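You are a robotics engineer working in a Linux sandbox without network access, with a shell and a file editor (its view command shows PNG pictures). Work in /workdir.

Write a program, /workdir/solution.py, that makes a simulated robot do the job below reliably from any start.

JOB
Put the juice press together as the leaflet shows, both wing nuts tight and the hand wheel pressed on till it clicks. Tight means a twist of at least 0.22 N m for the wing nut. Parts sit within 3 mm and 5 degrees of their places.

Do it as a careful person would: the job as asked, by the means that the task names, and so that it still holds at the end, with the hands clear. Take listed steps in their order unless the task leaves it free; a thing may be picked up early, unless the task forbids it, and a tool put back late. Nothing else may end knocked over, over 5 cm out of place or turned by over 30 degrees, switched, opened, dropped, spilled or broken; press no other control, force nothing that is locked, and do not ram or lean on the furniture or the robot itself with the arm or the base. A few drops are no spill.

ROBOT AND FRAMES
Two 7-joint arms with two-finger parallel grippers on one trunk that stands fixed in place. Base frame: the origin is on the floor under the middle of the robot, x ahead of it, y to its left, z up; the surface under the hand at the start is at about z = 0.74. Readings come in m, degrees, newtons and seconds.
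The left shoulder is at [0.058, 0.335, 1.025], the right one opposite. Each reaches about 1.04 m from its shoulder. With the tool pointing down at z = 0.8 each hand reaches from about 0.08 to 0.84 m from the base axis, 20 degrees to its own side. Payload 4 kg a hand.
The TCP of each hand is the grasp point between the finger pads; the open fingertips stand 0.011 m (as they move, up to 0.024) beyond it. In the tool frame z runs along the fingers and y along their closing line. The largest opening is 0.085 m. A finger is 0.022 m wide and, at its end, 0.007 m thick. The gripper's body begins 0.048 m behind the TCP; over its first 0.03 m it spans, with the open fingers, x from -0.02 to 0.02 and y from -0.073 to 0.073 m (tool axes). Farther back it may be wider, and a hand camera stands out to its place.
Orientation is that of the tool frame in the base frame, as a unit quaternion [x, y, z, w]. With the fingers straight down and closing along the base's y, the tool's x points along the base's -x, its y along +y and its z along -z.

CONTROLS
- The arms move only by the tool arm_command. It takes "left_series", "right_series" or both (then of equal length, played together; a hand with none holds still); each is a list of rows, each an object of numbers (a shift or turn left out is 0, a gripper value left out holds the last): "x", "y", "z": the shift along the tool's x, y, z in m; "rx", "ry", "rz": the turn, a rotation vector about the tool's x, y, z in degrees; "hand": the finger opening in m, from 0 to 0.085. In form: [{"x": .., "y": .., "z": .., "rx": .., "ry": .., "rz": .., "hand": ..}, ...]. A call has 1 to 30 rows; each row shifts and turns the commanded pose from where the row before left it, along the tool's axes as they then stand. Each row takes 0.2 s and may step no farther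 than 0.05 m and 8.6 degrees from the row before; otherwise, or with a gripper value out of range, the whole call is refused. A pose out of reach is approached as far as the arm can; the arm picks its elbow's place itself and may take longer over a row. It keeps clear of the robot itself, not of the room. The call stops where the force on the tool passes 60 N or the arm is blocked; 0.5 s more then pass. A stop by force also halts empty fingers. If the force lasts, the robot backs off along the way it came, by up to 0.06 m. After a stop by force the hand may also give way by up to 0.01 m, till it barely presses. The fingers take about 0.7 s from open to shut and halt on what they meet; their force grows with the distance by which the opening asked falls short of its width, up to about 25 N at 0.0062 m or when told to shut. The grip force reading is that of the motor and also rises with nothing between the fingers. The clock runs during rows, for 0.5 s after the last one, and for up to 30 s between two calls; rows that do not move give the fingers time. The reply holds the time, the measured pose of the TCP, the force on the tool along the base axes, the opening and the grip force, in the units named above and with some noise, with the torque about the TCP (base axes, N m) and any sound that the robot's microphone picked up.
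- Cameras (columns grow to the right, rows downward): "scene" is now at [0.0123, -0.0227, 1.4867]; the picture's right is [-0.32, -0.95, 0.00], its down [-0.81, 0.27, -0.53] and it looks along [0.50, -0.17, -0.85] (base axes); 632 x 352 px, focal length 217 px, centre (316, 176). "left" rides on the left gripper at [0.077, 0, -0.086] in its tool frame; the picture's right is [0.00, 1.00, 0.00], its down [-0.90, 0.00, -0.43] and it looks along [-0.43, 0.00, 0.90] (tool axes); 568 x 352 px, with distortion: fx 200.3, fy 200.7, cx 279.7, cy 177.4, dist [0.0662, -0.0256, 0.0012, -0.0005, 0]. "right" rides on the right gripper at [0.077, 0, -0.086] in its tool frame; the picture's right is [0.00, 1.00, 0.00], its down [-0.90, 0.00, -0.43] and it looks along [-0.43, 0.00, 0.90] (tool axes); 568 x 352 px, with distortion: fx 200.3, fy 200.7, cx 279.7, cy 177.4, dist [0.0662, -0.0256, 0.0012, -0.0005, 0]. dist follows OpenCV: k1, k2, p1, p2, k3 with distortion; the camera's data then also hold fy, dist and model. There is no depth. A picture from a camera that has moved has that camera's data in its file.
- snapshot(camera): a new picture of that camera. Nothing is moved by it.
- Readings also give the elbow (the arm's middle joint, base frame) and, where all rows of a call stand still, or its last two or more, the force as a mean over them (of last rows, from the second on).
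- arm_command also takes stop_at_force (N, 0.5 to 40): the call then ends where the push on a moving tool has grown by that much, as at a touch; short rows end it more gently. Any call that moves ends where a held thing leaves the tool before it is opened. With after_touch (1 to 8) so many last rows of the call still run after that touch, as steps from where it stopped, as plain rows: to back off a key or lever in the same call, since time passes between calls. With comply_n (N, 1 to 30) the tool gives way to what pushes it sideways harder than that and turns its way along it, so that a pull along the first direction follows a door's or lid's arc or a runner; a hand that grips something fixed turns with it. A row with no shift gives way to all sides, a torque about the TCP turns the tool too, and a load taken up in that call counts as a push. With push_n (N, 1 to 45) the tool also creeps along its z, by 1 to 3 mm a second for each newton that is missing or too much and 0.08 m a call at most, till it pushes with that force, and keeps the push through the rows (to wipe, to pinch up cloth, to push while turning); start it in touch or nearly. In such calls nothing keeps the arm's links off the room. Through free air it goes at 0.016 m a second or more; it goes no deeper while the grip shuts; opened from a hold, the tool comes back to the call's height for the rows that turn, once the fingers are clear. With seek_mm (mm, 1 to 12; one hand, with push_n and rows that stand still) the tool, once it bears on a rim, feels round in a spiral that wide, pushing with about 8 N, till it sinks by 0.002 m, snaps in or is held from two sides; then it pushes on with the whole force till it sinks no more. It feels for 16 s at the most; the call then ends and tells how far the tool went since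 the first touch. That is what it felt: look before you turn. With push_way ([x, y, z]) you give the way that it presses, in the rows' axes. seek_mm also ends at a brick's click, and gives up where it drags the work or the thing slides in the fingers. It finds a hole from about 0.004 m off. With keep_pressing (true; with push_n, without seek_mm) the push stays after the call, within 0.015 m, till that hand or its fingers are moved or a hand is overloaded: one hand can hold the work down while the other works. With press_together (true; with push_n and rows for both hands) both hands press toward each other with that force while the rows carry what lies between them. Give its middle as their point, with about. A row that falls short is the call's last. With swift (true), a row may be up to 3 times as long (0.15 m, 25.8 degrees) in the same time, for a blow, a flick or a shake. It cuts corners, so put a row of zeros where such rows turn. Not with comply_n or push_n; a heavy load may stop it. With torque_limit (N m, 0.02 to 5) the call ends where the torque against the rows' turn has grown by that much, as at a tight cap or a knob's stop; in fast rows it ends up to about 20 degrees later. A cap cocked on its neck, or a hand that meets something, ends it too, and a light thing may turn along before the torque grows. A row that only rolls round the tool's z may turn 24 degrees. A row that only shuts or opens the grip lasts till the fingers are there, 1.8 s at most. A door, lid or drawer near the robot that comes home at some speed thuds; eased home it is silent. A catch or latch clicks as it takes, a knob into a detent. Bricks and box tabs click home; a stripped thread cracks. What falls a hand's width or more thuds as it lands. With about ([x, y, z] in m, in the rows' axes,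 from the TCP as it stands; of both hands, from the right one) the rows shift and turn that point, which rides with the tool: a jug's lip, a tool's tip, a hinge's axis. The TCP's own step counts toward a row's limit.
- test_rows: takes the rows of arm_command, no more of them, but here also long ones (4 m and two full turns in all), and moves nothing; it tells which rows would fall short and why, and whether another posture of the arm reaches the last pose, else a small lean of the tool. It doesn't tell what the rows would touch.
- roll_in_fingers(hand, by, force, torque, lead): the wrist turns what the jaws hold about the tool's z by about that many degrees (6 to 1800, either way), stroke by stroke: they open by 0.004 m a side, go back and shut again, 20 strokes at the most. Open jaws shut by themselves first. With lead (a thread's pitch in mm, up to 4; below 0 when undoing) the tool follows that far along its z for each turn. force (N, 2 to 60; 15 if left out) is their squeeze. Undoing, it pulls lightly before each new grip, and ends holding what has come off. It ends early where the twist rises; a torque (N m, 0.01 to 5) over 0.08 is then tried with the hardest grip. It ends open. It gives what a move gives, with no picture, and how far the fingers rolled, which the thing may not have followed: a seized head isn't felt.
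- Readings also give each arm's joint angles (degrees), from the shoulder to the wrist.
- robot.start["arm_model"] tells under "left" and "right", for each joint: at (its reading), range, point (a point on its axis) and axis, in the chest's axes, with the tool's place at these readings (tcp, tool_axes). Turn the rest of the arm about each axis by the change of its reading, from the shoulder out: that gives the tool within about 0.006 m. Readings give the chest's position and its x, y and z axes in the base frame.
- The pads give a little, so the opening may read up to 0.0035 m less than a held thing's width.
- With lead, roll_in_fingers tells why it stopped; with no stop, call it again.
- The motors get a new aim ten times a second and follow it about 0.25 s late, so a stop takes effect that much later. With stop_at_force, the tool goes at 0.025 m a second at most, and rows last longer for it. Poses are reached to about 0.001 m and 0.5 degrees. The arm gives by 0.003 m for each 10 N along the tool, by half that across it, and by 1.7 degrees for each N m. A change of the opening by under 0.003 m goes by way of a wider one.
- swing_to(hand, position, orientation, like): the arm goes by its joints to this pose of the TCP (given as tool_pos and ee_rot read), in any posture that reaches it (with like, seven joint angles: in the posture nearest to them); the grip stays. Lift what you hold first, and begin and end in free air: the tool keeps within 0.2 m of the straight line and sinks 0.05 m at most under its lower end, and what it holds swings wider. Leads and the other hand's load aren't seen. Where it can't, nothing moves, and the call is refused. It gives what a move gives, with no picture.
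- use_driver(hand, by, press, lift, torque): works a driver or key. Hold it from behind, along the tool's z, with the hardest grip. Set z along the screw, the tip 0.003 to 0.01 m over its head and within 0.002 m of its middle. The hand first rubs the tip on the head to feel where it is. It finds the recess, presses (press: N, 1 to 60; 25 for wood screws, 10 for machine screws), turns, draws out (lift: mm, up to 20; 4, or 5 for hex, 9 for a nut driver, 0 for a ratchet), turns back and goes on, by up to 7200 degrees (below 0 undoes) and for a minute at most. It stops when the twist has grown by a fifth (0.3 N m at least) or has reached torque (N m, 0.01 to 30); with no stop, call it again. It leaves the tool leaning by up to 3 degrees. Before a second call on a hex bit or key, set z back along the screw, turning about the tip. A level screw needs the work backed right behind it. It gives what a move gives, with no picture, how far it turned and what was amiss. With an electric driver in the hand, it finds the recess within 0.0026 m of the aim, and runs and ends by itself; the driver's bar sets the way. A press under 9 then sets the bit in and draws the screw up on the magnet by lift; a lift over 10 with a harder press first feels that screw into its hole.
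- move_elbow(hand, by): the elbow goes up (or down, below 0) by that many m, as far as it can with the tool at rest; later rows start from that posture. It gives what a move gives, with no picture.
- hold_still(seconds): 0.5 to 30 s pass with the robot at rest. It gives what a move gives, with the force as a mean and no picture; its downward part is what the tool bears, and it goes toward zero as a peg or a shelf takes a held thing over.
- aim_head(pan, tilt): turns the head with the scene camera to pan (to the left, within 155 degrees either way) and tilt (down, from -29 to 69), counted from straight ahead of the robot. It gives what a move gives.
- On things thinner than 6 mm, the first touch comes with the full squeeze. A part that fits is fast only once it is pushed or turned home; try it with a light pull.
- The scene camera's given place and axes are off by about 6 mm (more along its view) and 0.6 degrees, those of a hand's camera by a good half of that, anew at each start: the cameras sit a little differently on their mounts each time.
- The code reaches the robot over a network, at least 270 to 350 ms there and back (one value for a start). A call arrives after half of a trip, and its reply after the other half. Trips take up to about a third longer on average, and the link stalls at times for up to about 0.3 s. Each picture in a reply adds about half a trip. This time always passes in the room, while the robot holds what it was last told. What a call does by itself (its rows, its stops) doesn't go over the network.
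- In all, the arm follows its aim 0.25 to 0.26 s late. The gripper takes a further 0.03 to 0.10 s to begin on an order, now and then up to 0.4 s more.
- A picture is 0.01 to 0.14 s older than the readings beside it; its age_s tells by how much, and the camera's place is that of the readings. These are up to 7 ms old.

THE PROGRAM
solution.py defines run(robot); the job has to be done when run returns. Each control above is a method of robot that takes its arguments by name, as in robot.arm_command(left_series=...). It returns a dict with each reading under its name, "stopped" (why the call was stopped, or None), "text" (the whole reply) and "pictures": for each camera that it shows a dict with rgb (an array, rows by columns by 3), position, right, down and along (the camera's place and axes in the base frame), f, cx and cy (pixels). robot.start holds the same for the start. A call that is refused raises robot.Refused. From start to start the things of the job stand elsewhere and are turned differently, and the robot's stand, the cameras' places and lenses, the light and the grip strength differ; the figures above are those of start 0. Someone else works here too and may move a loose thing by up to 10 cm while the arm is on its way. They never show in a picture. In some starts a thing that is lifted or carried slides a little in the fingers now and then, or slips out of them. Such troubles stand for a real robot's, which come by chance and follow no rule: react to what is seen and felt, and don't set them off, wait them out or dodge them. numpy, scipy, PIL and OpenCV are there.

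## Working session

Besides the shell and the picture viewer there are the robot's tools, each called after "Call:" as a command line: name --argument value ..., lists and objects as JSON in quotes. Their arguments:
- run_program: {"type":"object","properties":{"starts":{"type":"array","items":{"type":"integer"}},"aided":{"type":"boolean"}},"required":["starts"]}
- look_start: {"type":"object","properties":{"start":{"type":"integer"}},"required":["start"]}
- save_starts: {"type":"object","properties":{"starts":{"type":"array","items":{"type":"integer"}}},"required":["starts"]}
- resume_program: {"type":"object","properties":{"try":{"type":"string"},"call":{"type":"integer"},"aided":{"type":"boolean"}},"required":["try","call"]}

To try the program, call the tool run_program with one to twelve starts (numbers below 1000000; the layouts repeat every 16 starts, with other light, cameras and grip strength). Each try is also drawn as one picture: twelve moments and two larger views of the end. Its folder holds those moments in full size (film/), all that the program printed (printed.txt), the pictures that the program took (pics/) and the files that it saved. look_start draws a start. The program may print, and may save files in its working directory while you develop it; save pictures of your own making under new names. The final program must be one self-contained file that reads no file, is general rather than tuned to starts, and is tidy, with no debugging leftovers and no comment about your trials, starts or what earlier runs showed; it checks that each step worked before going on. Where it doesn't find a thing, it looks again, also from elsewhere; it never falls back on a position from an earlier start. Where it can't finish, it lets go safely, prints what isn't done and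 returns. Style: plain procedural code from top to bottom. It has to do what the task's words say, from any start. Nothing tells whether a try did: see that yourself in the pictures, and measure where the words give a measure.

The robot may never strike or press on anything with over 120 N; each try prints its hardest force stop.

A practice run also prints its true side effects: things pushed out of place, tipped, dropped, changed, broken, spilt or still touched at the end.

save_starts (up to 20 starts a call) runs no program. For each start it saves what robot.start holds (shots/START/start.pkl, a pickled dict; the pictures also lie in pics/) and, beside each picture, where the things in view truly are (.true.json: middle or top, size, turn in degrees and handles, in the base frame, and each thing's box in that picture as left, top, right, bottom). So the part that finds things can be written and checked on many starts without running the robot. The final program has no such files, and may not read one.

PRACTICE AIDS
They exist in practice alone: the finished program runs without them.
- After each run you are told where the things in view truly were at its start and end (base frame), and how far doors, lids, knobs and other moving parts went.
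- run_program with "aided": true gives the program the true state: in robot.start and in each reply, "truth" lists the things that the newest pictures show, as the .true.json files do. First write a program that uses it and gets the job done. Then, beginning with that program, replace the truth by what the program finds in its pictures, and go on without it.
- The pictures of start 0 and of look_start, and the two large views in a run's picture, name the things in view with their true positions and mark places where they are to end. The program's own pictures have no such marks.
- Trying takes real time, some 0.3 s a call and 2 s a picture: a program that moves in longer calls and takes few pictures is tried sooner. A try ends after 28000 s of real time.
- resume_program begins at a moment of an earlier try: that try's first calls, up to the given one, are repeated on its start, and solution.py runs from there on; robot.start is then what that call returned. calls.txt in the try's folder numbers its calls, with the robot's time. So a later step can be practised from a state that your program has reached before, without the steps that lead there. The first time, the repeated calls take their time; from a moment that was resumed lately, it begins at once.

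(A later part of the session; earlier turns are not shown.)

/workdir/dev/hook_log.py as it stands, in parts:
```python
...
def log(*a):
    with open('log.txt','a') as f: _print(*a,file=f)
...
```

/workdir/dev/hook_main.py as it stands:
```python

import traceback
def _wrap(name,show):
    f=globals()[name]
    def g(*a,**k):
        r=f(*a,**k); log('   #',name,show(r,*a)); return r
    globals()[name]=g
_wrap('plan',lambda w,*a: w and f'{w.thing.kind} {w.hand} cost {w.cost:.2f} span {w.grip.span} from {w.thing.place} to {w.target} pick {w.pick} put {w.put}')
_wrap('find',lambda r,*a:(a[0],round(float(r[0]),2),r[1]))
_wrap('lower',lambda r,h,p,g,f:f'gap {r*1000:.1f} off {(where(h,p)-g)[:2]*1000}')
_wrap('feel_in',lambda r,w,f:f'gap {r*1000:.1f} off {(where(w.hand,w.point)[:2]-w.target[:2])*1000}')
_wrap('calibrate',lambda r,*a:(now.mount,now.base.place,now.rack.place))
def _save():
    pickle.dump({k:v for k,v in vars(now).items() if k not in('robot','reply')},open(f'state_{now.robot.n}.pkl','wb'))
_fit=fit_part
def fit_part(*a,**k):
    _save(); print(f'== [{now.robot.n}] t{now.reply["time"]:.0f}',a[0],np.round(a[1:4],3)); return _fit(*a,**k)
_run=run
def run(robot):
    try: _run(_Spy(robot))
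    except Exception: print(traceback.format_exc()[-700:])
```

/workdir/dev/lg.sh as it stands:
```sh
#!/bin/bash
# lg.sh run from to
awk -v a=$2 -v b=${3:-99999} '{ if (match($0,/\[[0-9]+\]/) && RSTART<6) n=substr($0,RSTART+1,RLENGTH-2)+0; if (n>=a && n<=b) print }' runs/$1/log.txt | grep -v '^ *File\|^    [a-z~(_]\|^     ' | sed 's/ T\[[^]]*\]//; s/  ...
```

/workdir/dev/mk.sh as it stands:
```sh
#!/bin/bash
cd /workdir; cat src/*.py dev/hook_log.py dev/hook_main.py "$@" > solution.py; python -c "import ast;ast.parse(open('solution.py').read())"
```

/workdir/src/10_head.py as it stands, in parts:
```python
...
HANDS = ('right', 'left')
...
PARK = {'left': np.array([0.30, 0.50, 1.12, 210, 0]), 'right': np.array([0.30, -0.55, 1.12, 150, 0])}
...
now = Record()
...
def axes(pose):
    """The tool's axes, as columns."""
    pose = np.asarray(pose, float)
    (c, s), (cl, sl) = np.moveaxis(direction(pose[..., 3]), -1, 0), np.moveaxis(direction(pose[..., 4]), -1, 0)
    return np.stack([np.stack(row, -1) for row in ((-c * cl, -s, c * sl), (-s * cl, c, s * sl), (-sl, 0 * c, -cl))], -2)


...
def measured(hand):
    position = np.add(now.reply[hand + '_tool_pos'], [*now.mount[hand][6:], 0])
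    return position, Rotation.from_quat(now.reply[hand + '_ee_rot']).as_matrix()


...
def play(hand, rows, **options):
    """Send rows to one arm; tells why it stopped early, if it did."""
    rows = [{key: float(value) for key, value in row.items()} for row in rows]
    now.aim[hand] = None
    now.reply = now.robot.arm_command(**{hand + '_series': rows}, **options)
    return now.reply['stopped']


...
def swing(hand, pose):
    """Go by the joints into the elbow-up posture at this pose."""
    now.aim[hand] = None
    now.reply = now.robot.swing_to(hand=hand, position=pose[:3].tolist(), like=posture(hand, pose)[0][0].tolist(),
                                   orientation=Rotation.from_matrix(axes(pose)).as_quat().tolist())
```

View /workdir/runs/011_start11/film.png

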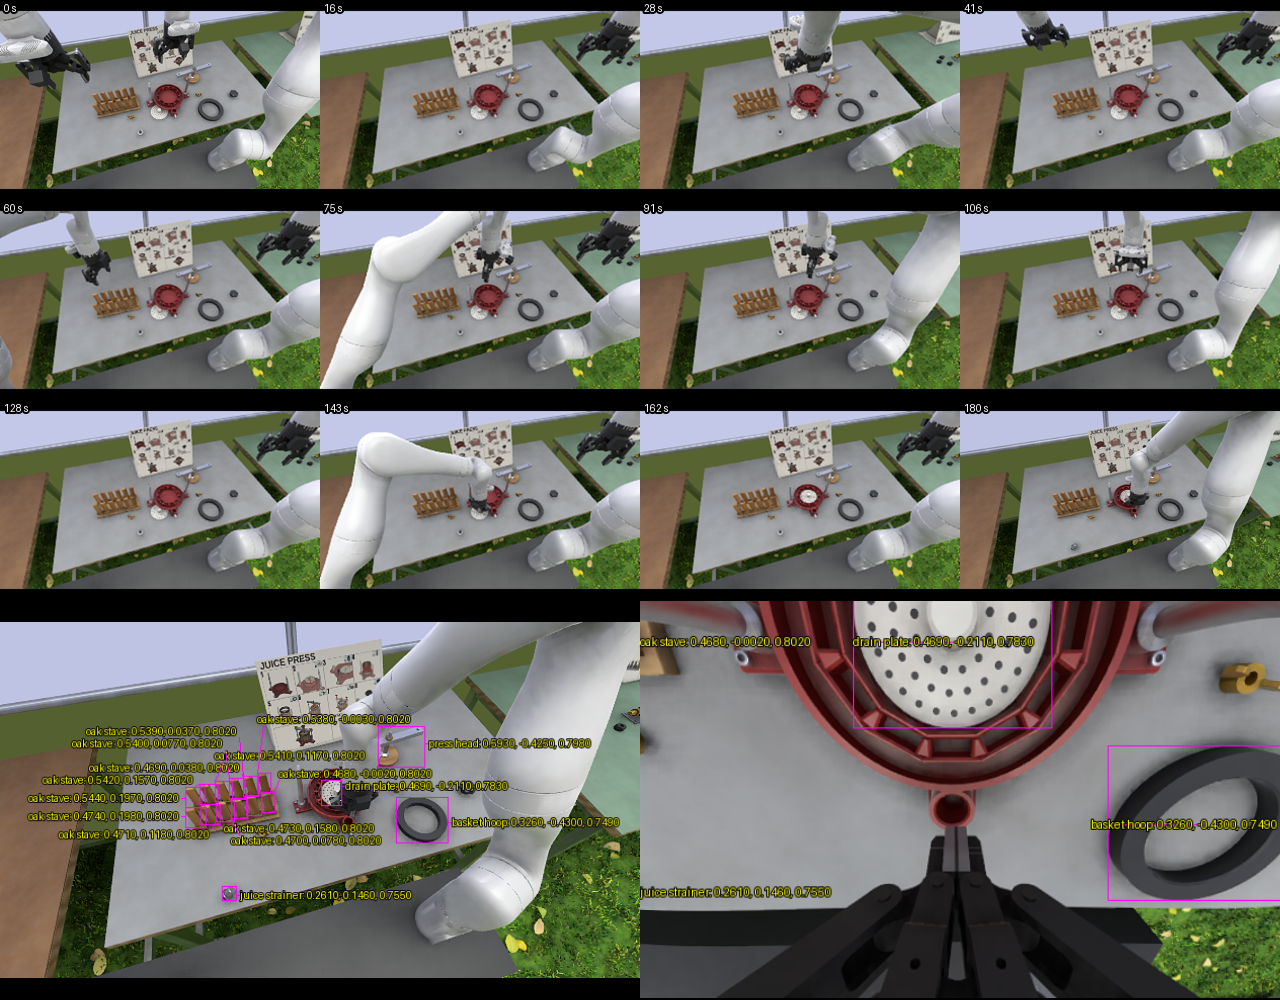

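```bash
cd /workdir && dev/lg.sh 011_start11 51 100 330; cat runs/011_start11/printed.txt | tail -20; echo; dev/lg.sh 011_start13 51 100 330
```

```text
 [51] pic right
 # calibrate ({'right': array([-0.0004, -0.0007, 0.0033, -0.1271, 0.3259, -0.0301, -0.0002, 0.0006]), 'left': array([-0.0015, -0.0013, 0.0001, 0.1156, 0.1124, 0.222 , 0.0002, -0.0006])}, array([ 0.4703, -0.2113, 0.0145, 0.74 ]), array([ 0.5061, 0.0965, 88.4898, 0.74 ]))
 # find ('hoop', 0.85, array([ 0.3268, -0.4311, 0. , 0.74 ]))
 # find ('press head', 0.63, array([ 0.5934, -0.4259, 96.6315, 0.74 ]))
 # find ('drain plate', 0.47, array([ 0.398 , -0.1329, 0. , 0.74 ]))
 # find ('hand wheel', 0.75, array([ 0.3857, -0.6207, 13.3013, 0.74 ]))
 # find ('wing nut', 0.79, array([ 0.4063, 0.0333, 69.1847, 0.74 ]))
 # find ('wing nut', 0.65, array([ 0.4466, -0.4079, 76.1172, 0.74 ]))
 # find ('strainer', 0.95, array([0.2974, 0.0009, 0. , 0.74 ]))
== [51] t114 drain plate [0 0 0]
 # plan drain plate left cost 1.32 span 0.0216 from [ 0.398 -0.1329 0. 0.74 ] to [ 0.4703 -0.2113 0.0145 0.768 ] pick [ 0.398 -0.1329 0.7732 135. 0. ] put [ 0.4703 -0.2113 0.8012 120.0145 0. ]
 [52] t127.9 go>go r 298.8 -549.6 1119.6 y150.2 l-0.3 s-0.1 F[0.5,0.0,0.6] w85.1 
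 [53] t133.2 pick_up>go l 396.5 -133.7 920.0 y134.8 l0.2 s0.1 F[0.8,0.0,0.8] w85.1 
 [54] pic left
 # find ('drain plate', 0.39, array([ 0.3976, -0.1324, 0. , 0.74 ]))
 [55] t135.1 pick_up>set_finge l 396.3 -133.4 920.4 y134.8 l0.1 s0.1 F[1.2,-0.1,-0.3] w42.6 
 [56] t136.9 fit_part>pick_up l 397.6 -131.7 804.7 y134.8 l0.1 s0.1 F[0.3,-0.7,0.3] w42.6 
 [57] t137.9 g>lower l 397.6 -131.7 801.2 y134.8 l0.2 s0.1 F[-0.7,-0.8,0.1] w42.6 
 [58] t140.0 g>lower l 396.7 -132.6 773.4 y134.8 l0.1 s0.1 F[-0.1,0.4,-0.9] w42.6 {'stop_at_force': 5} 
 # lower gap 0.2 off [-0.6246 -0.7851]
 [59] t141.4 pick_up>set_finge l 396.9 -132.6 773.7 y134.8 l0.1 s0.1 F[-0.2,0.3,0.3] w21.7 
 [60] t142.5 pick_up>slide_out l 396.7 -132.3 774.4 y134.8 l0.1 s0.1 F[0.0,0.5,-0.2] w21.7 
 [61] t144.9 pick_up>slide_out l 369.8 -104.4 775.3 y134.8 l0.1 s0.1 F[-0.4,-0.5,0.1] w21.7 {'stop_at_force': 12} 
 [62] t146.0 fit_part>pick_up l 368.9 -104.4 794.8 y134.8 l0.1 s0.1 F[0.7,-0.8,-1.2] w21.7 
 [63] t149.1 set_down>go l 470.8 -211.8 826.5 y120.3 l-0.1 s-0.3 F[0.2,-0.5,-0.4] w21.7 
 [64] t150.2 g>lower l 469.5 -210.1 823.5 y120.3 l0.0 s-0.3 F[-0.5,0.6,-0.9] w21.7 
 [65] t152.3 g>lower l 469.3 -210.7 801.7 y120.3 l-0.0 s-0.2 F[0.0,1.1,0.6] w21.7 {'stop_at_force': 4} row 2: TOUCH 
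 # lower gap 5.3 off [-0.6918 0.0801]
 [66] t153.6 let_go>set_finge l 469.3 -210.7 801.5 y120.3 l-0.0 s-0.2 F[-0.8,-0.8,-0.3] w41.7 
 [67] t154.7 fit_part>let_go l 469.2 -210.0 833.9 y120.3 l-0.0 s-0.2 F[-0.6,-0.2,-0.9] w41.7 
== [67] t155 strainer [-0.107 0. 0. ]
 # plan strainer right cost 0.57 span 0.014 from [0.2974 0.0009 0. 0.74 ] to [ 0.3636 -0.2113 0.0145 0.762 ] pick [ 0.2974 0.0009 0.7865 240. 0. ] put [ 0.3636 -0.2113 0.8085 180.0145 0. ]
 [68] t161.9 go>go l 300.9 500.7 1120.4 y209.7 l0.1 s0.2 F[0.7,0.3,-1.0] w85.3 
 [69] t166.8 pick_up>go r 294.8 1.3 844.4 y240.0 l0.1 s0.2 F[-0.1,-0.4,-0.4] w85.1 
 [70] pic right
 # find ('strainer', 0.86, array([0.2973, 0.0011, 0. , 0.74 ]))
 [71] t168.9 pick_up>set_finge r 295.2 0.9 844.7 y240.4 l0.0 s0.3 F[-0.2,0.1,0.9] w32.1 
 [72] t170.2 fit_part>pick_up r 296.3 -0.1 807.6 y240.4 l0.1 s0.2 F[0.1,-0.4,0.5] w32.1 
 [73] t171.2 g>lower r 298.2 1.3 805.1 y240.4 l0.0 s0.3 F[0.0,0.9,0.3] w32.1 
 [74] t172.9 g>lower r 296.8 0.7 786.2 y240.4 l0.0 s0.3 F[-0.1,-0.1,-0.5] w32.1 {'stop_at_force': 5} 
 # lower gap -0.3 off [-0.7657 0.1727]
 [75] t174.3 pick_up>set_finge r 296.8 0.7 786.3 y240.4 l0.0 s0.3 F[-0.1,0.0,0.6] w13.4 
 [76] t175.4 fit_part>pick_up r 296.9 0.5 805.9 y240.4 l0.0 s0.3 F[-0.3,-0.3,0.8] w13.4 
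 [77] t179.7 set_down>go r 363.1 -212.4 839.1 y179.8 l-0.0 s0.0 F[0.1,1.4,-0.6] w0.1 row 15: the held thing left the tool ['heard: thud, thud']
',a[0],np.round(a[1:4],3)); return _fit(*a,**k)
                                                                                                   ~~~~^^^^^^^^
  File "solution.py", line 947, in fit_part
    (finish if way.target is target else seat)(way)
    ~~~~~~~~~~~~~~~~~~~~~~~~~~~~~~~~~~~~~~~~~~^^^^^
  File "solution.py", line 906, in seat
    if set_down(way) > 0.003 and feel_in(way, 8) > 0.003:
       ~~~~~~~~^^^^^
  File "solution.py", line 893, in set_down
    go(hand, entry, 0, way)
    ~~^^^^^^^^^^^^^^^^^^^^^
  File "solution.py", line 718, in go
    raise Trouble(f'the {hand} hand did not get where it was to go')
<run_path>.Trouble: the right hand did not get where it was to go


 [51] pic right
 # calibrate ({'right': array([-0.0027, 0.0014, 0.0068, -0.0025, -0.2736, -0.1229, 0.0005, -0.0002]), 'left': array([ 0.0023, 0.0013, 0.0016, -0.1837, 0.0957, -0.1276, -0.0005, 0.0002])}, array([ 0.5701, -0.2589, -0.0046, 0.74 ]), array([ 0.5899, 0.0462, 89.9821, 0.74 ]))
 # find ('hoop', 0.78, array([ 0.5247, -0.4899, 0. , 0.74 ]))
 # find ('press head', 0.55, array([ 0.7127, -0.673 , 96.7311, 0.74 ]))
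 # find ('drain plate', 0.81, array([0.4358, 0.093 , 0. , 0.74 ]))
 # find ('hand wheel', 0.77, array([ 0.3683, -0.5716, 47.1898, 0.74 ]))
 # find ('wing nut', 0.58, array([ 0.7428, -0.0528, 119.0682, 0.74 ]))
 # find ('wing nut', 0.55, array([ 0.7593, -0.4141, 36.2497, 0.74 ]))
 # find ('strainer', 0.93, array([ 0.3707, -0.0765, 0. , 0.74 ]))
== [51] t113 drain plate [0 0 0]
 # plan drain plate right cost 0.03 span 0.0216 from [0.4358 0.093 0. 0.74 ] to [ 0.5701 -0.2589 -0.0046 0.768 ] pick [ 0.4358 0.093 0.7732 225. 0. ] put [ 0.5701 -0.2589 0.8012 194.9954 0. ]
 [52] t126.3 pick_up>go r 436.7 93.2 833.3 y225.0 l-0.3 s-0.0 F[0.8,0.1,-0.7] w85.5 
 [53] pic right
 # find ('drain plate', 0.78, array([0.4362, 0.0923, 0. , 0.74 ]))
 [54] t128.3 pick_up>set_finge r 436.9 93.0 833.4 y225.0 l-0.3 s-0.1 F[-0.3,0.1,-0.6] w41.7 
 [55] t129.3 fit_part>pick_up r 436.9 92.6 804.3 y225.0 l0.1 s0.1 F[0.1,0.5,0.1] w41.7 
 [56] t130.3 g>lower r 435.0 92.1 800.8 y225.0 l0.1 s0.1 F[0.0,-0.6,0.4] w41.7 
 [57] t132.4 g>lower r 435.5 92.5 773.5 y225.0 l0.1 s0.1 F[0.2,0.4,-0.2] w41.7 {'stop_at_force': 5} 
 # lower gap 0.3 off [-0.1994 0.014 ]
 [58] t133.8 pick_up>set_finge r 435.6 92.5 774.0 y225.0 l0.1 s0.1 F[-0.3,-0.8,0.2] w21.6 
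 [59] t134.9 fit_part>pick_up r 435.0 92.1 792.9 y225.0 l0.1 s0.1 F[-0.3,0.5,-0.8] w21.6 
 [60] t139.5 set_down>go r 569.2 -258.8 826.7 y195.1 l-0.4 s-0.1 F[0.4,-0.1,-0.9] w21.6 
 [61] t140.5 g>lower r 569.4 -258.0 823.1 y195.1 l-0.2 s0.0 F[-0.1,0.2,-0.2] w21.6 
 [62] t142.6 g>lower r 568.6 -259.0 806.1 y195.1 l-0.2 s0.0 F[0.5,0.1,0.3] w21.6 {'stop_at_force': 4} row 2: TOUCH 
 # lower gap 9.6 off [-0.6408 -0.1886]
 [63] t160.0 g>feel_in r 570.7 -256.9 805.6 y198.2 l-0.5 s-0.0 F[-0.7,-0.6,7.3] w21.6 {'push_n': 8, 'seek_mm': 3} ['the right tool went since the first touch: [0.0019, 0.0019, -0.0005]']
 # feel_in gap 4.1 off [1.577 2.0138]
^^^^^^
<run_path>.Trouble: the drain plate does not go in
```

```bash
cd /workdir && awk -v a=250 -v b=330 '{ if (match($0,/\[[0-9]+\]/) && RSTART<6) n=substr($0,RSTART+1,RLENGTH-2)+0; if (n>=a && n<=b) print }' runs/011_start0/log.txt | sed 's/ q\[[^]]*\]//; s/  */ /g' | cut -c1-220
```

```text
 [250] t623.7 fit_part>let_go r 469.8 -258.9 993.6 y270.3 l2.5 s0.1 F[0.9,-0.1,-0.3] T[-0.01,0.03,-0.01] w45.0 
== [250] t624 wing nut [ 0. -0.112 0. ]
 # plan wing nut right cost 0.44 span 0.0185 from [ 0.3557 -0.0099 78.8986 0.74 ] to [ 0.4703 -0.3725 -0.0039 0.932 ] pick [ 0.3557 -0.0099 0.7658 258.8986 0. ] put [ 0.4703 -0.3725 0.9578 179.9961 0. ]
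 [251] t627.6 pick_up>go r 355.2 -10.6 824.7 y259.0 l0.1 s-0.2 F[-0.2,0.5,0.5] T[0.01,0.02,0.01] w84.7 
 [252] pic right
 # find ('wing nut', 0.74, array([ 0.3562, -0.0107, 78.844 , 0.74 ]))
 [253] t629.7 pick_up>set_finge r 355.4 -10.7 825.1 y259.0 l-0.1 s-0.2 F[-0.9,0.5,-0.1] T[0.0,-0.04,0.0] w32.3 
 [254] t630.7 fit_part>pick_up r 356.1 -11.7 793.0 y259.0 l0.1 s-0.2 F[-0.1,-0.6,-0.5] T[0.01,-0.05,0.01] w32.3 
 [255] t631.8 g>lower r 356.9 -9.7 790.0 y259.0 l-0.1 s-0.1 F[0.2,-0.3,-1.0] T[-0.01,0.0,0.0] w32.3 
 [256] t633.7 g>lower r 355.5 -9.3 764.0 y259.0 l0.1 s-0.2 F[-0.7,0.2,0.0] T[0.01,0.0,0.02] w32.3 {'stop_at_force': 5} 
 # lower gap -1.8 off [-1.0646 0.9862]
 [257] t635.0 pick_up>set_finge r 355.7 -9.4 764.1 y259.0 l-0.1 s-0.1 F[0.7,0.4,0.4] T[0.0,-0.03,-0.05] w18.5 
 [258] t636.1 fit_part>pick_up r 355.5 -9.8 785.9 y259.0 l-0.1 s-0.2 F[0.2,-0.6,-1.2] T[-0.01,-0.01,0.0] w18.5 
 [259] t640.6 set_down>go r 469.4 -371.9 975.8 y324.4 l0.1 s-0.1 F[0.9,-0.6,-0.1] T[0.01,-0.01,-0.03] w18.5 
 [260] t641.6 g>lower r 470.0 -370.8 972.3 y324.8 l0.1 s-0.1 F[0.0,0.3,-0.9] T[0.0,0.01,-0.01] w18.5 
 [261] t643.5 g>lower r 470.5 -372.2 958.7 y324.7 l0.1 s-0.1 F[0.7,-0.1,0.3] T[-0.03,0.01,-0.02] w18.5 {'stop_at_force': 4} row 2: TOUCH 
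 # lower gap 7.7 off [ 0.4241 -0.5964]
 [262] t646.0 fit_part>screw_on r 470.1 -373.0 958.5 y264.8 l0.2 s0.0 F[-4.2,-2.1,3.5] T[-0.04,0.04,0.04] w18.3 {'push_n': 4, 'torque_limit': 0.2} 
 [263] t648.4 fit_part>screw_on r 469.4 -372.3 957.9 y205.0 l0.1 s0.1 F[-4.1,1.4,2.5] T[0.05,0.09,0.03] w18.3 {'push_n': 4, 'torque_limit': 0.2} 
 [264] t650.9 fit_part>screw_on r 469.3 -371.5 957.6 y144.7 l0.0 s-0.1 F[-4.3,0.4,2.7] T[-0.02,0.11,0.02] w18.3 {'push_n': 4, 'torque_limit': 0.2} 
 [265] t653.3 fit_part>screw_on r 470.1 -371.4 957.3 y84.6 l0.0 s-0.2 F[-2.6,2.6,2.3] T[0.05,0.01,0.04] w18.3 {'push_n': 4, 'torque_limit': 0.2} 
 [266] t654.7 fit_part>screw_on r 470.0 -371.4 957.3 y84.6 l0.0 s-0.2 F[0.1,0.9,-1.1] T[0.05,0.01,0.04] w18.3 {'stop_at_force': 4} row 1: TOUCH 
 [267] t656.2 screw_on>set_finge r 470.0 -371.4 957.3 y84.6 l-0.1 s-0.1 F[-0.3,-0.5,-0.1] T[0.0,-0.01,0.03] w52.8 
 [268] t657.2 fit_part>screw_on r 471.3 -372.7 956.6 y84.6 l0.0 s-0.2 F[-0.5,-0.7,-0.2] T[0.01,-0.01,0.0] w52.8 
 [269] t660.4 fit_part>screw_on r 472.0 -373.8 956.0 y264.8 l-0.1 s0.2 F[0.2,-0.2,0.6] T[0.01,0.01,0.07] w52.8 
 [270] t662.1 screw_on>set_finge r 470.0 -373.1 955.6 y264.7 l0.1 s-0.2 F[-5.3,0.7,0.6] T[0.04,0.07,0.01] w18.2 
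 [271] t665.2 fit_part>screw_on r 470.1 -371.3 954.4 y84.7 l0.3 s0.2 F[-5.8,1.5,-0.3] T[0.09,-0.07,0.05] w18.2 {'torque_limit': 0.12} 
 [272] t667.1 screw_on>set_finge r 470.0 -371.3 954.5 y84.7 l0.3 s0.2 F[0.1,0.0,0.9] T[0.0,0.01,-0.03] w52.5 
 [273] t668.2 fit_part>screw_on r 472.1 -374.1 954.5 y84.7 l-0.3 s-0.2 F[0.5,-0.4,-0.5] T[-0.03,-0.04,-0.01] w52.5 
 [274] t671.3 fit_part>screw_on r 473.0 -374.4 956.0 y264.7 l0.1 s0.3 F[0.7,0.4,-0.8] T[-0.03,0.0,0.03] w52.5 
 [275] t672.8 screw_on>set_finge r 470.0 -373.6 956.2 y264.7 l0.5 s-0.1 F[-7.0,0.6,1.2] T[0.03,0.14,0.02] w18.7 
 [276] t675.9 fit_part>screw_on r 470.0 -371.1 954.3 y84.8 l-0.1 s0.1 F[-3.7,3.1,0.5] T[0.13,0.04,0.03] w18.7 {'torque_limit': 0.12} 
 [277] t677.7 screw_on>set_finge r 470.0 -371.1 954.4 y84.8 l-0.1 s0.1 F[-0.3,-0.7,0.9] T[-0.01,-0.02,-0.01] w52.5 
 [278] t678.8 fit_part>screw_on r 473.5 -374.9 954.6 y84.7 l-0.2 s-0.4 F[-0.8,0.3,-0.5] T[0.0,-0.03,-0.03] w52.5 
 [279] t682.0 fit_part>screw_on r 473.0 -375.7 955.2 y264.7 l0.1 s0.2 F[0.7,0.8,-0.1] T[0.01,-0.02,-0.02] w52.5 
 [280] t683.7 screw_on>set_finge r 469.9 -375.2 955.1 y264.8 l0.3 s-0.2 F[-8.6,0.6,0.8] T[0.01,0.05,0.01] w18.4 
 [281] t686.7 fit_part>screw_on r 470.2 -370.0 953.2 y84.8 l0.4 s0.3 F[-5.7,7.6,0.8] T[0.19,0.03,0.05] w18.4 {'torque_limit': 0.12} 
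 [282] t688.6 screw_on>set_finge r 470.1 -370.0 953.3 y84.8 l0.4 s0.3 F[-0.9,-0.7,0.5] T[-0.02,0.02,-0.02] w52.5 
 [283] t689.7 fit_part>screw_on r 473.7 -378.0 953.3 y84.7 l-0.6 s-0.5 F[0.0,0.0,0.3] T[-0.01,0.01,-0.01] w52.5 
 [284] t692.8 fit_part>screw_on r 474.3 -377.2 953.1 y264.5 l0.6 s0.7 F[-0.7,-0.7,0.1] T[0.01,0.01,-0.02] w52.5 
 [285] t694.3 screw_on>set_finge r 469.8 -375.1 952.8 y264.8 l0.6 s0.1 F[-10.4,3.4,0.5] T[0.0,0.09,0.04] w18.7 
 [286] t698.5 fit_part>screw_on r 470.1 -370.8 952.0 y85.1 l-0.1 s0.1 F[-6.9,9.6,2.9] T[0.21,0.16,0.07] w18.7 {'torque_limit': 0.12} 
 [287] t700.4 screw_on>set_finge r 470.1 -370.8 952.0 y85.1 l-0.1 s0.1 F[0.0,-0.2,0.9] T[0.0,0.01,0.03] w51.8 
 [288] t701.5 fit_part>screw_on r 474.9 -378.4 952.9 y84.6 l-0.5 s-0.4 F[-0.2,0.0,0.1] T[-0.01,-0.01,0.01] w51.8 
 [289] t704.5 fit_part>screw_on r 475.2 -379.7 953.4 y264.5 l0.5 s0.9 F[-2.7,0.0,1.0] T[-0.03,0.04,0.04] w52.1 
 [290] t706.0 screw_on>set_finge r 469.3 -379.6 952.5 y264.7 l0.7 s0.1 F[-14.3,-3.8,0.7] T[-0.03,0.2,0.1] w18.3 
 [291] t709.5 fit_part>screw_on r 469.8 -373.1 952.1 y85.1 l-0.1 s0.1 F[-9.4,8.5,3.1] T[0.17,0.21,0.0] w18.3 {'torque_limit': 0.12} 
 [292] t711.4 screw_on>set_finge r 469.7 -373.1 952.1 y85.1 l-0.1 s0.1 F[-0.6,0.0,-0.3] T[0.02,-0.01,0.0] w52.4 
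 [293] t712.5 fit_part>screw_on r 475.5 -377.2 951.8 y84.6 l-0.3 s-0.8 F[-0.2,0.1,-0.6] T[0.02,-0.01,0.02] w52.4 
 [294] t715.7 fit_part>screw_on r 475.9 -378.2 951.5 y264.8 l0.4 s0.7 F[-0.6,-0.3,-0.8] T[0.05,0.0,-0.04] w52.4 
 [295] t717.3 screw_on>set_finge r 469.8 -377.0 952.1 y265.1 l0.5 s-0.1 F[-12.8,0.5,2.7] T[0.03,0.22,0.05] w18.4 
 [296] t718.8 fit_part>screw_on r 467.8 -375.5 952.3 y241.2 l0.6 s-0.1 F[-2.9,1.2,0.8] T[-0.06,-0.03,0.02] w18.4 {'torque_limit': 0.12} row 2: the torque grew by the amount asked 
 [297] t726.1 fit_part>screw_on r 466.3 -372.1 952.2 y181.3 l0.6 s-0.0 F[-5.9,7.2,0.2] T[0.14,0.11,0.07] w18.4 {'torque_limit': 0.2} 
 [298] t727.8 let_go>set_finge r 466.4 -372.1 952.2 y181.3 l0.6 s-0.1 F[-0.4,-0.3,1.5] T[-0.03,0.04,-0.02] w32.3 
 [299] t728.8 fit_part>let_go r 467.7 -375.0 981.3 y180.9 l0.3 s0.3 F[-0.8,0.1,0.5] T[0.02,0.01,0.03] w32.3 
== [299] t729 wing nut [0. 0.112 0. ]
 # plan wing nut right cost 0.65 span 0.0185 from [ 0.5699 -0.7244 51.4767 0.74 ] to [ 0.4703 -0.1485 -0.0039 0.932 ] pick [ 0.5699 -0.7244 0.7658 231.4767 0. ] put [ 0.4703 -0.1485 0.9578 209.9961 0. ]
 [300] t732.9 pick_up>go r 571.5 -723.6 826.4 y231.4 l-0.0 s0.0 F[0.2,-0.6,1.3] T[-0.02,0.03,-0.04] w85.3 
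 [301] pic right
 # find ('wing nut', 0.79, array([ 0.5701, -0.7246, 51.6659, 0.74 ]))
 [302] t735.0 pick_up>set_finge r 571.0 -723.4 825.7 y231.4 l-0.0 s0.0 F[-0.5,-0.5,0.0] T[-0.01,-0.02,0.01] w31.8 
 [303] t736.3 fit_part>pick_up r 570.3 -724.8 793.1 y231.6 l-0.0 s0.0 F[0.6,1.2,-0.7] T[-0.03,0.01,0.0] w31.8 
 [304] t737.4 g>lower r 571.0 -723.1 789.5 y231.6 l-0.0 s0.0 F[0.8,0.6,-1.0] T[0.01,0.03,-0.03] w31.8 
 [305] t739.3 g>lower r 570.5 -725.1 765.7 y231.4 l-0.0 s0.0 F[-0.7,-0.1,0.5] T[0.0,-0.02,0.02] w31.8 {'stop_at_force': 5} 
 # lower gap -0.1 off [ 0.02 -0.9105]
 [306] t740.6 pick_up>set_finge r 570.5 -725.1 765.9 y231.4 l-0.0 s0.0 F[-2.0,1.2,0.7] T[-0.02,0.0,0.0] w18.6 
 [307] t741.7 fit_part>pick_up r 570.0 -726.0 786.7 y231.6 l-0.0 s-0.1 F[-0.5,0.4,-0.6] T[0.0,-0.02,0.02] w18.6 
 [308] t747.3 set_down>go r 472.0 -147.6 972.2 y354.6 l-0.0 s0.2 F[0.2,-0.9,0.3] T[0.02,0.0,-0.02] w18.6 
 [309] t748.4 g>lower r 471.0 -149.2 969.5 y354.5 l-0.0 s0.2 F[-0.5,-0.1,-0.6] T[0.02,0.0,0.0] w18.6 
 [310] t750.1 g>lower r 470.1 -148.2 961.1 y354.5 l-0.0 s0.2 F[-0.1,-0.1,0.3] T[0.01,-0.02,0.01] w18.6 {'stop_at_force': 4} row 2: TOUCH 
 # lower gap 8.4 off [-1.3021 0.0498]
 [311] t752.5 fit_part>screw_on r 470.0 -148.2 960.8 y294.3 l0.1 s-0.2 F[-1.5,-3.1,5.0] T[0.0,0.01,0.01] w18.6 {'push_n': 4, 'torque_limit': 0.2} 
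 [312] t755.0 fit_part>screw_on r 469.8 -147.9 960.6 y234.2 l-0.0 s0.0 F[-0.4,-2.9,2.6] T[-0.1,-0.06,0.03] w18.6 {'push_n': 4, 'torque_limit': 0.2} 
 [313] t757.4 fit_part>screw_on r 469.9 -147.7 960.4 y174.4 l0.2 s0.1 F[-3.0,-2.9,3.1] T[0.01,0.04,0.04] w18.6 {'push_n': 4, 'torque_limit': 0.2} 
 [314] t759.8 fit_part>screw_on r 469.9 -147.7 960.2 y114.4 l0.0 s0.2 F[-2.6,-2.9,4.0] T[0.0,0.05,0.0] w18.6 {'push_n': 4, 'torque_limit': 0.2} 
 [315] t760.9 fit_part>screw_on r 469.9 -147.7 960.2 y114.5 l0.0 s0.2 F[-0.9,-2.1,-2.3] T[-0.01,-0.04,0.02] w18.6 {'stop_at_force': 4} 
e 970, in run
 fit_part('wing nut', 0, side, 0, 0.192, screw_on)
 ~~~~~~~~^^^^^^^^^^^^^^^^^^^^^^^^^^^^^^^^^^^^^^^^^
 File "solution.py", line 1023, in fit_part
 _save(); print(f'== [{now.robot.n}] t{now.reply["time"]:.0f}',a[0],np.round(a[1:4],3)); return _fit(*a,**k)
 ~~~~^^^^^^^^
 File "solution.py", line 947, in fit_part
 (finish if way.target is target else seat)(way)
 ~~~~~~~~~~~~~~~~~~~~~~~~~~~~~~~~~~~~~~~~~~^^^^^
 File "solution.py", line 926, in screw_on
 raise Trouble('the wing nut does not take the thread')
<run_path>.Trouble: the wing nut does not take the thread
```

```bash
cd /workdir && sed -n 55,66p runs/011_start0/calls.txt | cut -c1-600; cat runs/011_start0/printed.txt | tail -30 | cut -c1-300; grep -rh "the commanded" runs/00*/*.txt | cut -c1-400 | sed 's/[0-9.-]\+/N/g' | sort | uniq -c | sort -rn | head
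```

```text
55 132.6 s arm_command
56 133.7 s arm_command
57 135.8 s arm_command
58 137.1 s arm_command
59 138.2 s arm_command
60 143.1 s arm_command
61 144.2 s arm_command
62 146.5 s arm_command
63 147.8 s arm_command
64 148.9 s arm_command
65 154.0 s arm_command
66 157.7 s arm_command
e 970, in run
    fit_part('wing nut', 0, side, 0, 0.192, screw_on)
    ~~~~~~~~^^^^^^^^^^^^^^^^^^^^^^^^^^^^^^^^^^^^^^^^^
  File "solution.py", line 1023, in fit_part
    _save(); print(f'== [{now.robot.n}] t{now.reply["time"]:.0f}',a[0],np.round(a[1:4],3)); return _fit(*a,**k)
                                                                                                   ~~~~^^^^^^^^
  File "solution.py", line 947, in fit_part
    (finish if way.target is target else seat)(way)
    ~~~~~~~~~~~~~~~~~~~~~~~~~~~~~~~~~~~~~~~~~~^^^^^
  File "solution.py", line 926, in screw_on
    raise Trouble('the wing nut does not take the thread')
<run_path>.Trouble: the wing nut does not take the thread

      1 seek       tN l p[ N N  N] yN lN sideN F[N, N, N] T[N, N, N] wN gN q[  N   N   N   N  N   N N] stopped in row N (left hand): it sank and bears again, or is held from two sides; the commanded pose is now the measured one ['the left tool went since the first touch: [N, N, N]', 'stopped in row N (left hand): it sank and bea
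      1 go         tN l p[N N N] yN lN sideN F[N, N, N] T[N, N, N] wN gN q[ N  N N  N  N  N  N] stopped in row N (left hand): the force on the tool changed by as much as was asked; the commanded pose now lies on the row's line, as far along as the tool got ["stopped in row N (left hand): the force on the tool changed by as much as was asked; the
      1 go         tN l p[N N N] yN lN sideN F[N, N, N] T[N, N, N] wN gN q[ N  N N  N  N  N  N] stopped in row N (left hand): the force on the tool changed by as much as was asked; the commanded pose now lies on the row's line, as far along as the tool got ["stopped in row N (left hand): the force on the tool changed by as much as was asked; th
      1 go         tN l p[ N N  N] yN lN sideN F[N, N, N] T[N, N, N] wN gN q[ N  N N  N  N  N  N] stopped in row N (left hand): the force on the tool changed by as much as was asked; the commanded pose now lies on the row's line, as far along as the tool got ["stopped in row N (left hand): the force on the tool changed by as much as was asked; the c
      1 go         tN l p[ N N  N] yN lN sideN F[N, N, N] T[N, N, N] wN gN q[ N  N N  N  N  N  N] stopped in row N (left hand): the force on the tool changed by as much as was asked; the commanded pose now lies on the row's line, as far along as the tool got ["stopped in row N (left hand): the force on the tool changed by as much as was asked; 
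      1 go         tN l p[ N N  N] yN lN sideN F[N, N, N] T[N, N, N] wN gN q[ N  N   N  N  N  N N] stopped in row N (left hand): the force on the tool changed by as much as was asked; the commanded pose now lies on the row's line, as far along as the tool got ["stopped in row N (left hand): the force on the tool changed by as much as was asked; the
      1 go         tN l p[ N N  N] yN lN sideN F[N, N, N] T[N, N, N] wN gN q[  N   N   N   N  N   N N] stopped in row N (left hand): the force on the tool changed by as much as was asked; the commanded pose now lies on the row's line, as far along as the tool got ["stopped in row N (left hand): the force on the tool changed by as much as was a
      1 go         tN l p[ N  N  N] yN lN sideN F[N, N, N] T[N, N, N] wN gN q[ N  N N  N  N  N  N] stopped in row N (left hand): the force on the tool changed by as much as was asked; the commanded pose now lies on the row's line, as far along as the tool got ["stopped in row N (left hand): the force on the tool changed by as much as was asked; 
```

```bash
cd /workdir && sed -n 1,140p dev/xlib.py | cut -c1-220
```

```text
import numpy as np, cv2, pickle
from scipy.spatial.transform import Rotation as Rot
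S={}
def note(r):
    S['r']=r
    return r
def pose(h):
    r=S['r']; return np.array(r[h+'_tool_pos'],float), Rot.from_quat(r[h+'_ee_rot'])
def down(yaw,tilt=0):
    return Rot.from_euler('z',yaw,degrees=True)*Rot.from_euler('y',180-tilt,degrees=True)
def rows_to(p0,R0,p1,R1,step=0.04,ang=8.0):
    rv=(R0.inv()*R1).as_rotvec(degrees=True)
    n=max(1,int(np.ceil(max(np.linalg.norm(p1-p0)/step,np.linalg.norm(rv)/ang))))
    rows=[];R=R0
    for i in range(n):
        d=R.inv().apply((p1-p0)/n)
        rows.append(dict(x=d[0],y=d[1],z=d[2],rx=rv[0]/n,ry=rv[1]/n,rz=rv[2]/n))
        R=R*Rot.from_rotvec(rv/n,degrees=True)
    return [{k:float(v) for k,v in r.items()} for r in rows]
def goto(robot,h,p,R=None,hand=None,step=0.04,**kw):
    p0,R0=pose(h)
    rows=rows_to(p0,R0,np.array(p,float),R0 if R is None else R,step)
    if hand is not None: rows[0]['hand']=hand
    for i in range(0,len(rows),30):
        r=note(robot.arm_command(**{h+'_series':rows[i:i+30]},**kw))
        if r['stopped']: print('STOP',r['stopped']);break
    return r
CAM=np.array([0.077,0,-0.086])
def camgo(robot,h,target,dist,yaw,elev):
    # camera looks at target from dist; heading yaw; elev = degrees below the level
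    R=down(yaw,90-elev-25.5)
    al=R.apply([-0.43,0,0.903])
    p=np.array(target)-al*dist-R.apply(CAM)
    return p,R
def natural(h,p,R):
    # joint angles of the elbow-up posture
    m=S['model'][h]
    from scipy.optimize import least_squares
    sh=np.array([0.058,0.335 if h=='left' else -0.335,1.025])
    w=np.array(p)-R.apply([0,0,0.309])-sh
    hd=np.degrees(np.arctan2(w[1],w[0]))
    best=None
    for j7 in (-120,0,120):
        q0=np.array([hd if h=='right' else -hd,30,0,80,0,70,j7])
        def res(q):
            P,M=fk(h,q)
            return np.r_[(P-p)*100,(R.inv()*M).as_rotvec()*30,0.002*(q[2]),0.001*q[4]]
        rg=np.array(m['range'])
        s=least_squares(res,np.clip(q0,rg[:,0]+4,rg[:,1]-4),bounds=(rg[:,0]+3,rg[:,1]-3))
        if best is None or s.cost<best.cost: best=s
    return best.x,float(np.linalg.norm(best.fun[:6]))
def fk(h,q):
    m=S['model'][h]; M=np.eye(3); t=np.zeros(3)
    for a,pt,ax,qq in zip(m['at'],m['point'],m['axis'],q):
        ax=np.array(ax)/np.linalg.norm(ax); r=Rot.from_rotvec(ax*np.radians(qq-a)).as_matrix()
        t=t+M@(np.array(pt)-r@pt); M=M@r
    return M@m['tcp']+t+np.array([0,0,1.0248]), Rot.from_matrix(M@np.array(m['tool_axes']).T)
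def swing(robot,h,p,R):
    q,e=natural(h,np.array(p),R)
    try:
        r=note(robot.swing_to(hand=h,position=[float(v) for v in p],orientation=[float(v) for v in R.as_quat()],like=[float(v) for v in q]))
        print('swing',np.round(p,3),np.round(q),round(e,2),r[h+'_joint angles'],r['stopped'])
        return r
    except robot.Refused as ex:
        print('refused',np.round(p,3),np.round(q),round(e,2),ex)
```

```bash
cd /workdir && cat > dev/e1.py <<'EOF'

def run(robot):
    now.robot, now.reply, now.things, now.out = robot, robot.start, [], None
    now.aim = {hand: None for hand in HANDS}
    now.mount = {hand: np.zeros(8) for hand in HANDS}
    h='right'
    swing('left',PARK['left'])
    swing(h,np.array([0.5,-0.25,1.06,200,0.]))
    P,R=np.array([0.5,-0.25,1.06]),axes(np.array([0.5,-0.25,1.06,200,0.]))
    rec=[]
    def mv(tag,steps,rz=0,**o):
        nonlocal P,R
        rows=[]
        for s in steps:
            s=np.array(s,float)/1000
            rows.append(dict(zip('xyz',R.T@s),rz=rz)); P=P+s; R=R@Rotation.from_rotvec([0,0,rz],degrees=True).as_matrix()
        st=play(h,rows,**o)
        p,r=measured(h)
        e=(p-P)*1000; er=Rotation.from_matrix(r@R.T).as_rotvec(degrees=True)
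        log(tag,np.round(P*1000,1),'err',np.round(e,1),np.round(er,2),now.reply[h+'_joint angles'],st or '')
    mv('zero',[(0,0,0)]); log(now.reply['text'])
    for i in range(3): mv('zero',[(0,0,0)])
    for i in range(8): mv('x+',[(0.5,0,0)])
    for i in range(8): mv('x-',[(-0.5,0,0)])
    for i in range(8): mv('y+',[(0,0.5,0)])
    for i in range(8): mv('y-',[(0,-0.5,0)])
    for i in range(8): mv('z-',[(0,0,-3)])
    for k in range(3):
        mv('up',[(0,0,40)])
        mv('down',[(0,0,-40)])
    for k in range(3):
        mv('up',[(0,0,40)])
        mv('downslow',[(0,0,-40)],stop_at_force=5)
    for k in range(2):
        for d in ((40,0),(0,40),(-40,0),(0,-40)):
            mv('away',[(0,0,40)]+[(*d,0)]*3)
            mv('back',[(-d[0],-d[1],0)]*3+[(0,0,-20)])
            mv('  dn',[(0,0,-10)],stop_at_force=5)
            mv('  dn',[(0,0,-10)],stop_at_force=5)
    for k in range(3):
        mv('roll',[(0,0,0)]*6,rz=20)
        mv('roll',[(0,0,0)]*6,rz=-20)
    for i in range(4): mv('zero5',[(0,0,0)]*5)
EOF
dev/mk.sh dev/e1.py
```

```text
(no output)
```

Call:
run_program --starts '[0]' --aided true

```text
start 0: the program ran to its end; ended at 154 s after 100 calls; force stops 0; side effects: none; picture: runs/012_start0/film.png
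truly, at the start (base frame, m): drain plate middle [0.311, 0.102, 0.755], turned 132.0 degrees; juice strainer middle [0.473, 0.278, 0.757], turned 44.0 degrees; oak stave middle [0.464, 0.09, 0.802], turned -62.0 degrees; oak stave middle [0.482, 0.055, 0.802], turned -62.0 degrees; oak stave middle [0.501, 0.019, 0.802], turned -62.0 degrees; oak stave middle [0.52, -0.016, 0.802], turned -62.0 degrees; oak stave middle [0.539, -0.051, 0.802], turned -62.0 degrees; oak stave middle [0.558, -0.087, 0.802], turned -62.0 degrees; oak stave middle [0.525, 0.123, 0.802], turned -62.0 degrees; oak stave middle [0.544, 0.088, 0.802], turned -62.0 degrees; oak stave middle [0.563, 0.052, 0.802], turned -62.0 degrees; oak stave middle [0.582, 0.017, 0.802], turned -62.0 degrees; oak stave middle [0.601, -0.018, 0.802], turned -62.0 degrees; oak stave middle [0.619, -0.054, 0.802], turned -62.0 degrees; basket hoop middle [0.311, -0.398, 0.749], turned 9.0 degrees; press head middle [0.536, -0.463, 0.798], turned 61.0 degrees
truly, at the end (base frame, m): drain plate middle [0.311, 0.102, 0.755], turned 132.0 degrees; juice strainer middle [0.473, 0.278, 0.757], turned 44.0 degrees; oak stave middle [0.464, 0.09, 0.802], turned -62.0 degrees; oak stave middle [0.482, 0.055, 0.802], turned -62.0 degrees; oak stave middle [0.501, 0.019, 0.802], turned -62.0 degrees; oak stave middle [0.52, -0.016, 0.802], turned -62.0 degrees; oak stave middle [0.539, -0.051, 0.802], turned -62.0 degrees; oak stave middle [0.558, -0.087, 0.802], turned -62.0 degrees; oak stave middle [0.525, 0.123, 0.802], turned -62.0 degrees; oak stave middle [0.544, 0.088, 0.802], turned -62.0 degrees; oak stave middle [0.563, 0.052, 0.802], turned -62.0 degrees; oak stave middle [0.582, 0.017, 0.802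], turned -62.0 degrees; oak stave middle [0.601, -0.018, 0.802], turned -62.0 degrees; oak stave middle [0.619, -0.054, 0.802], turned -62.0 degrees; basket hoop middle [0.311, -0.398, 0.749], turned 9.0 degrees; press head middle [0.536, -0.463, 0.798], turned 61.0 degrees
```

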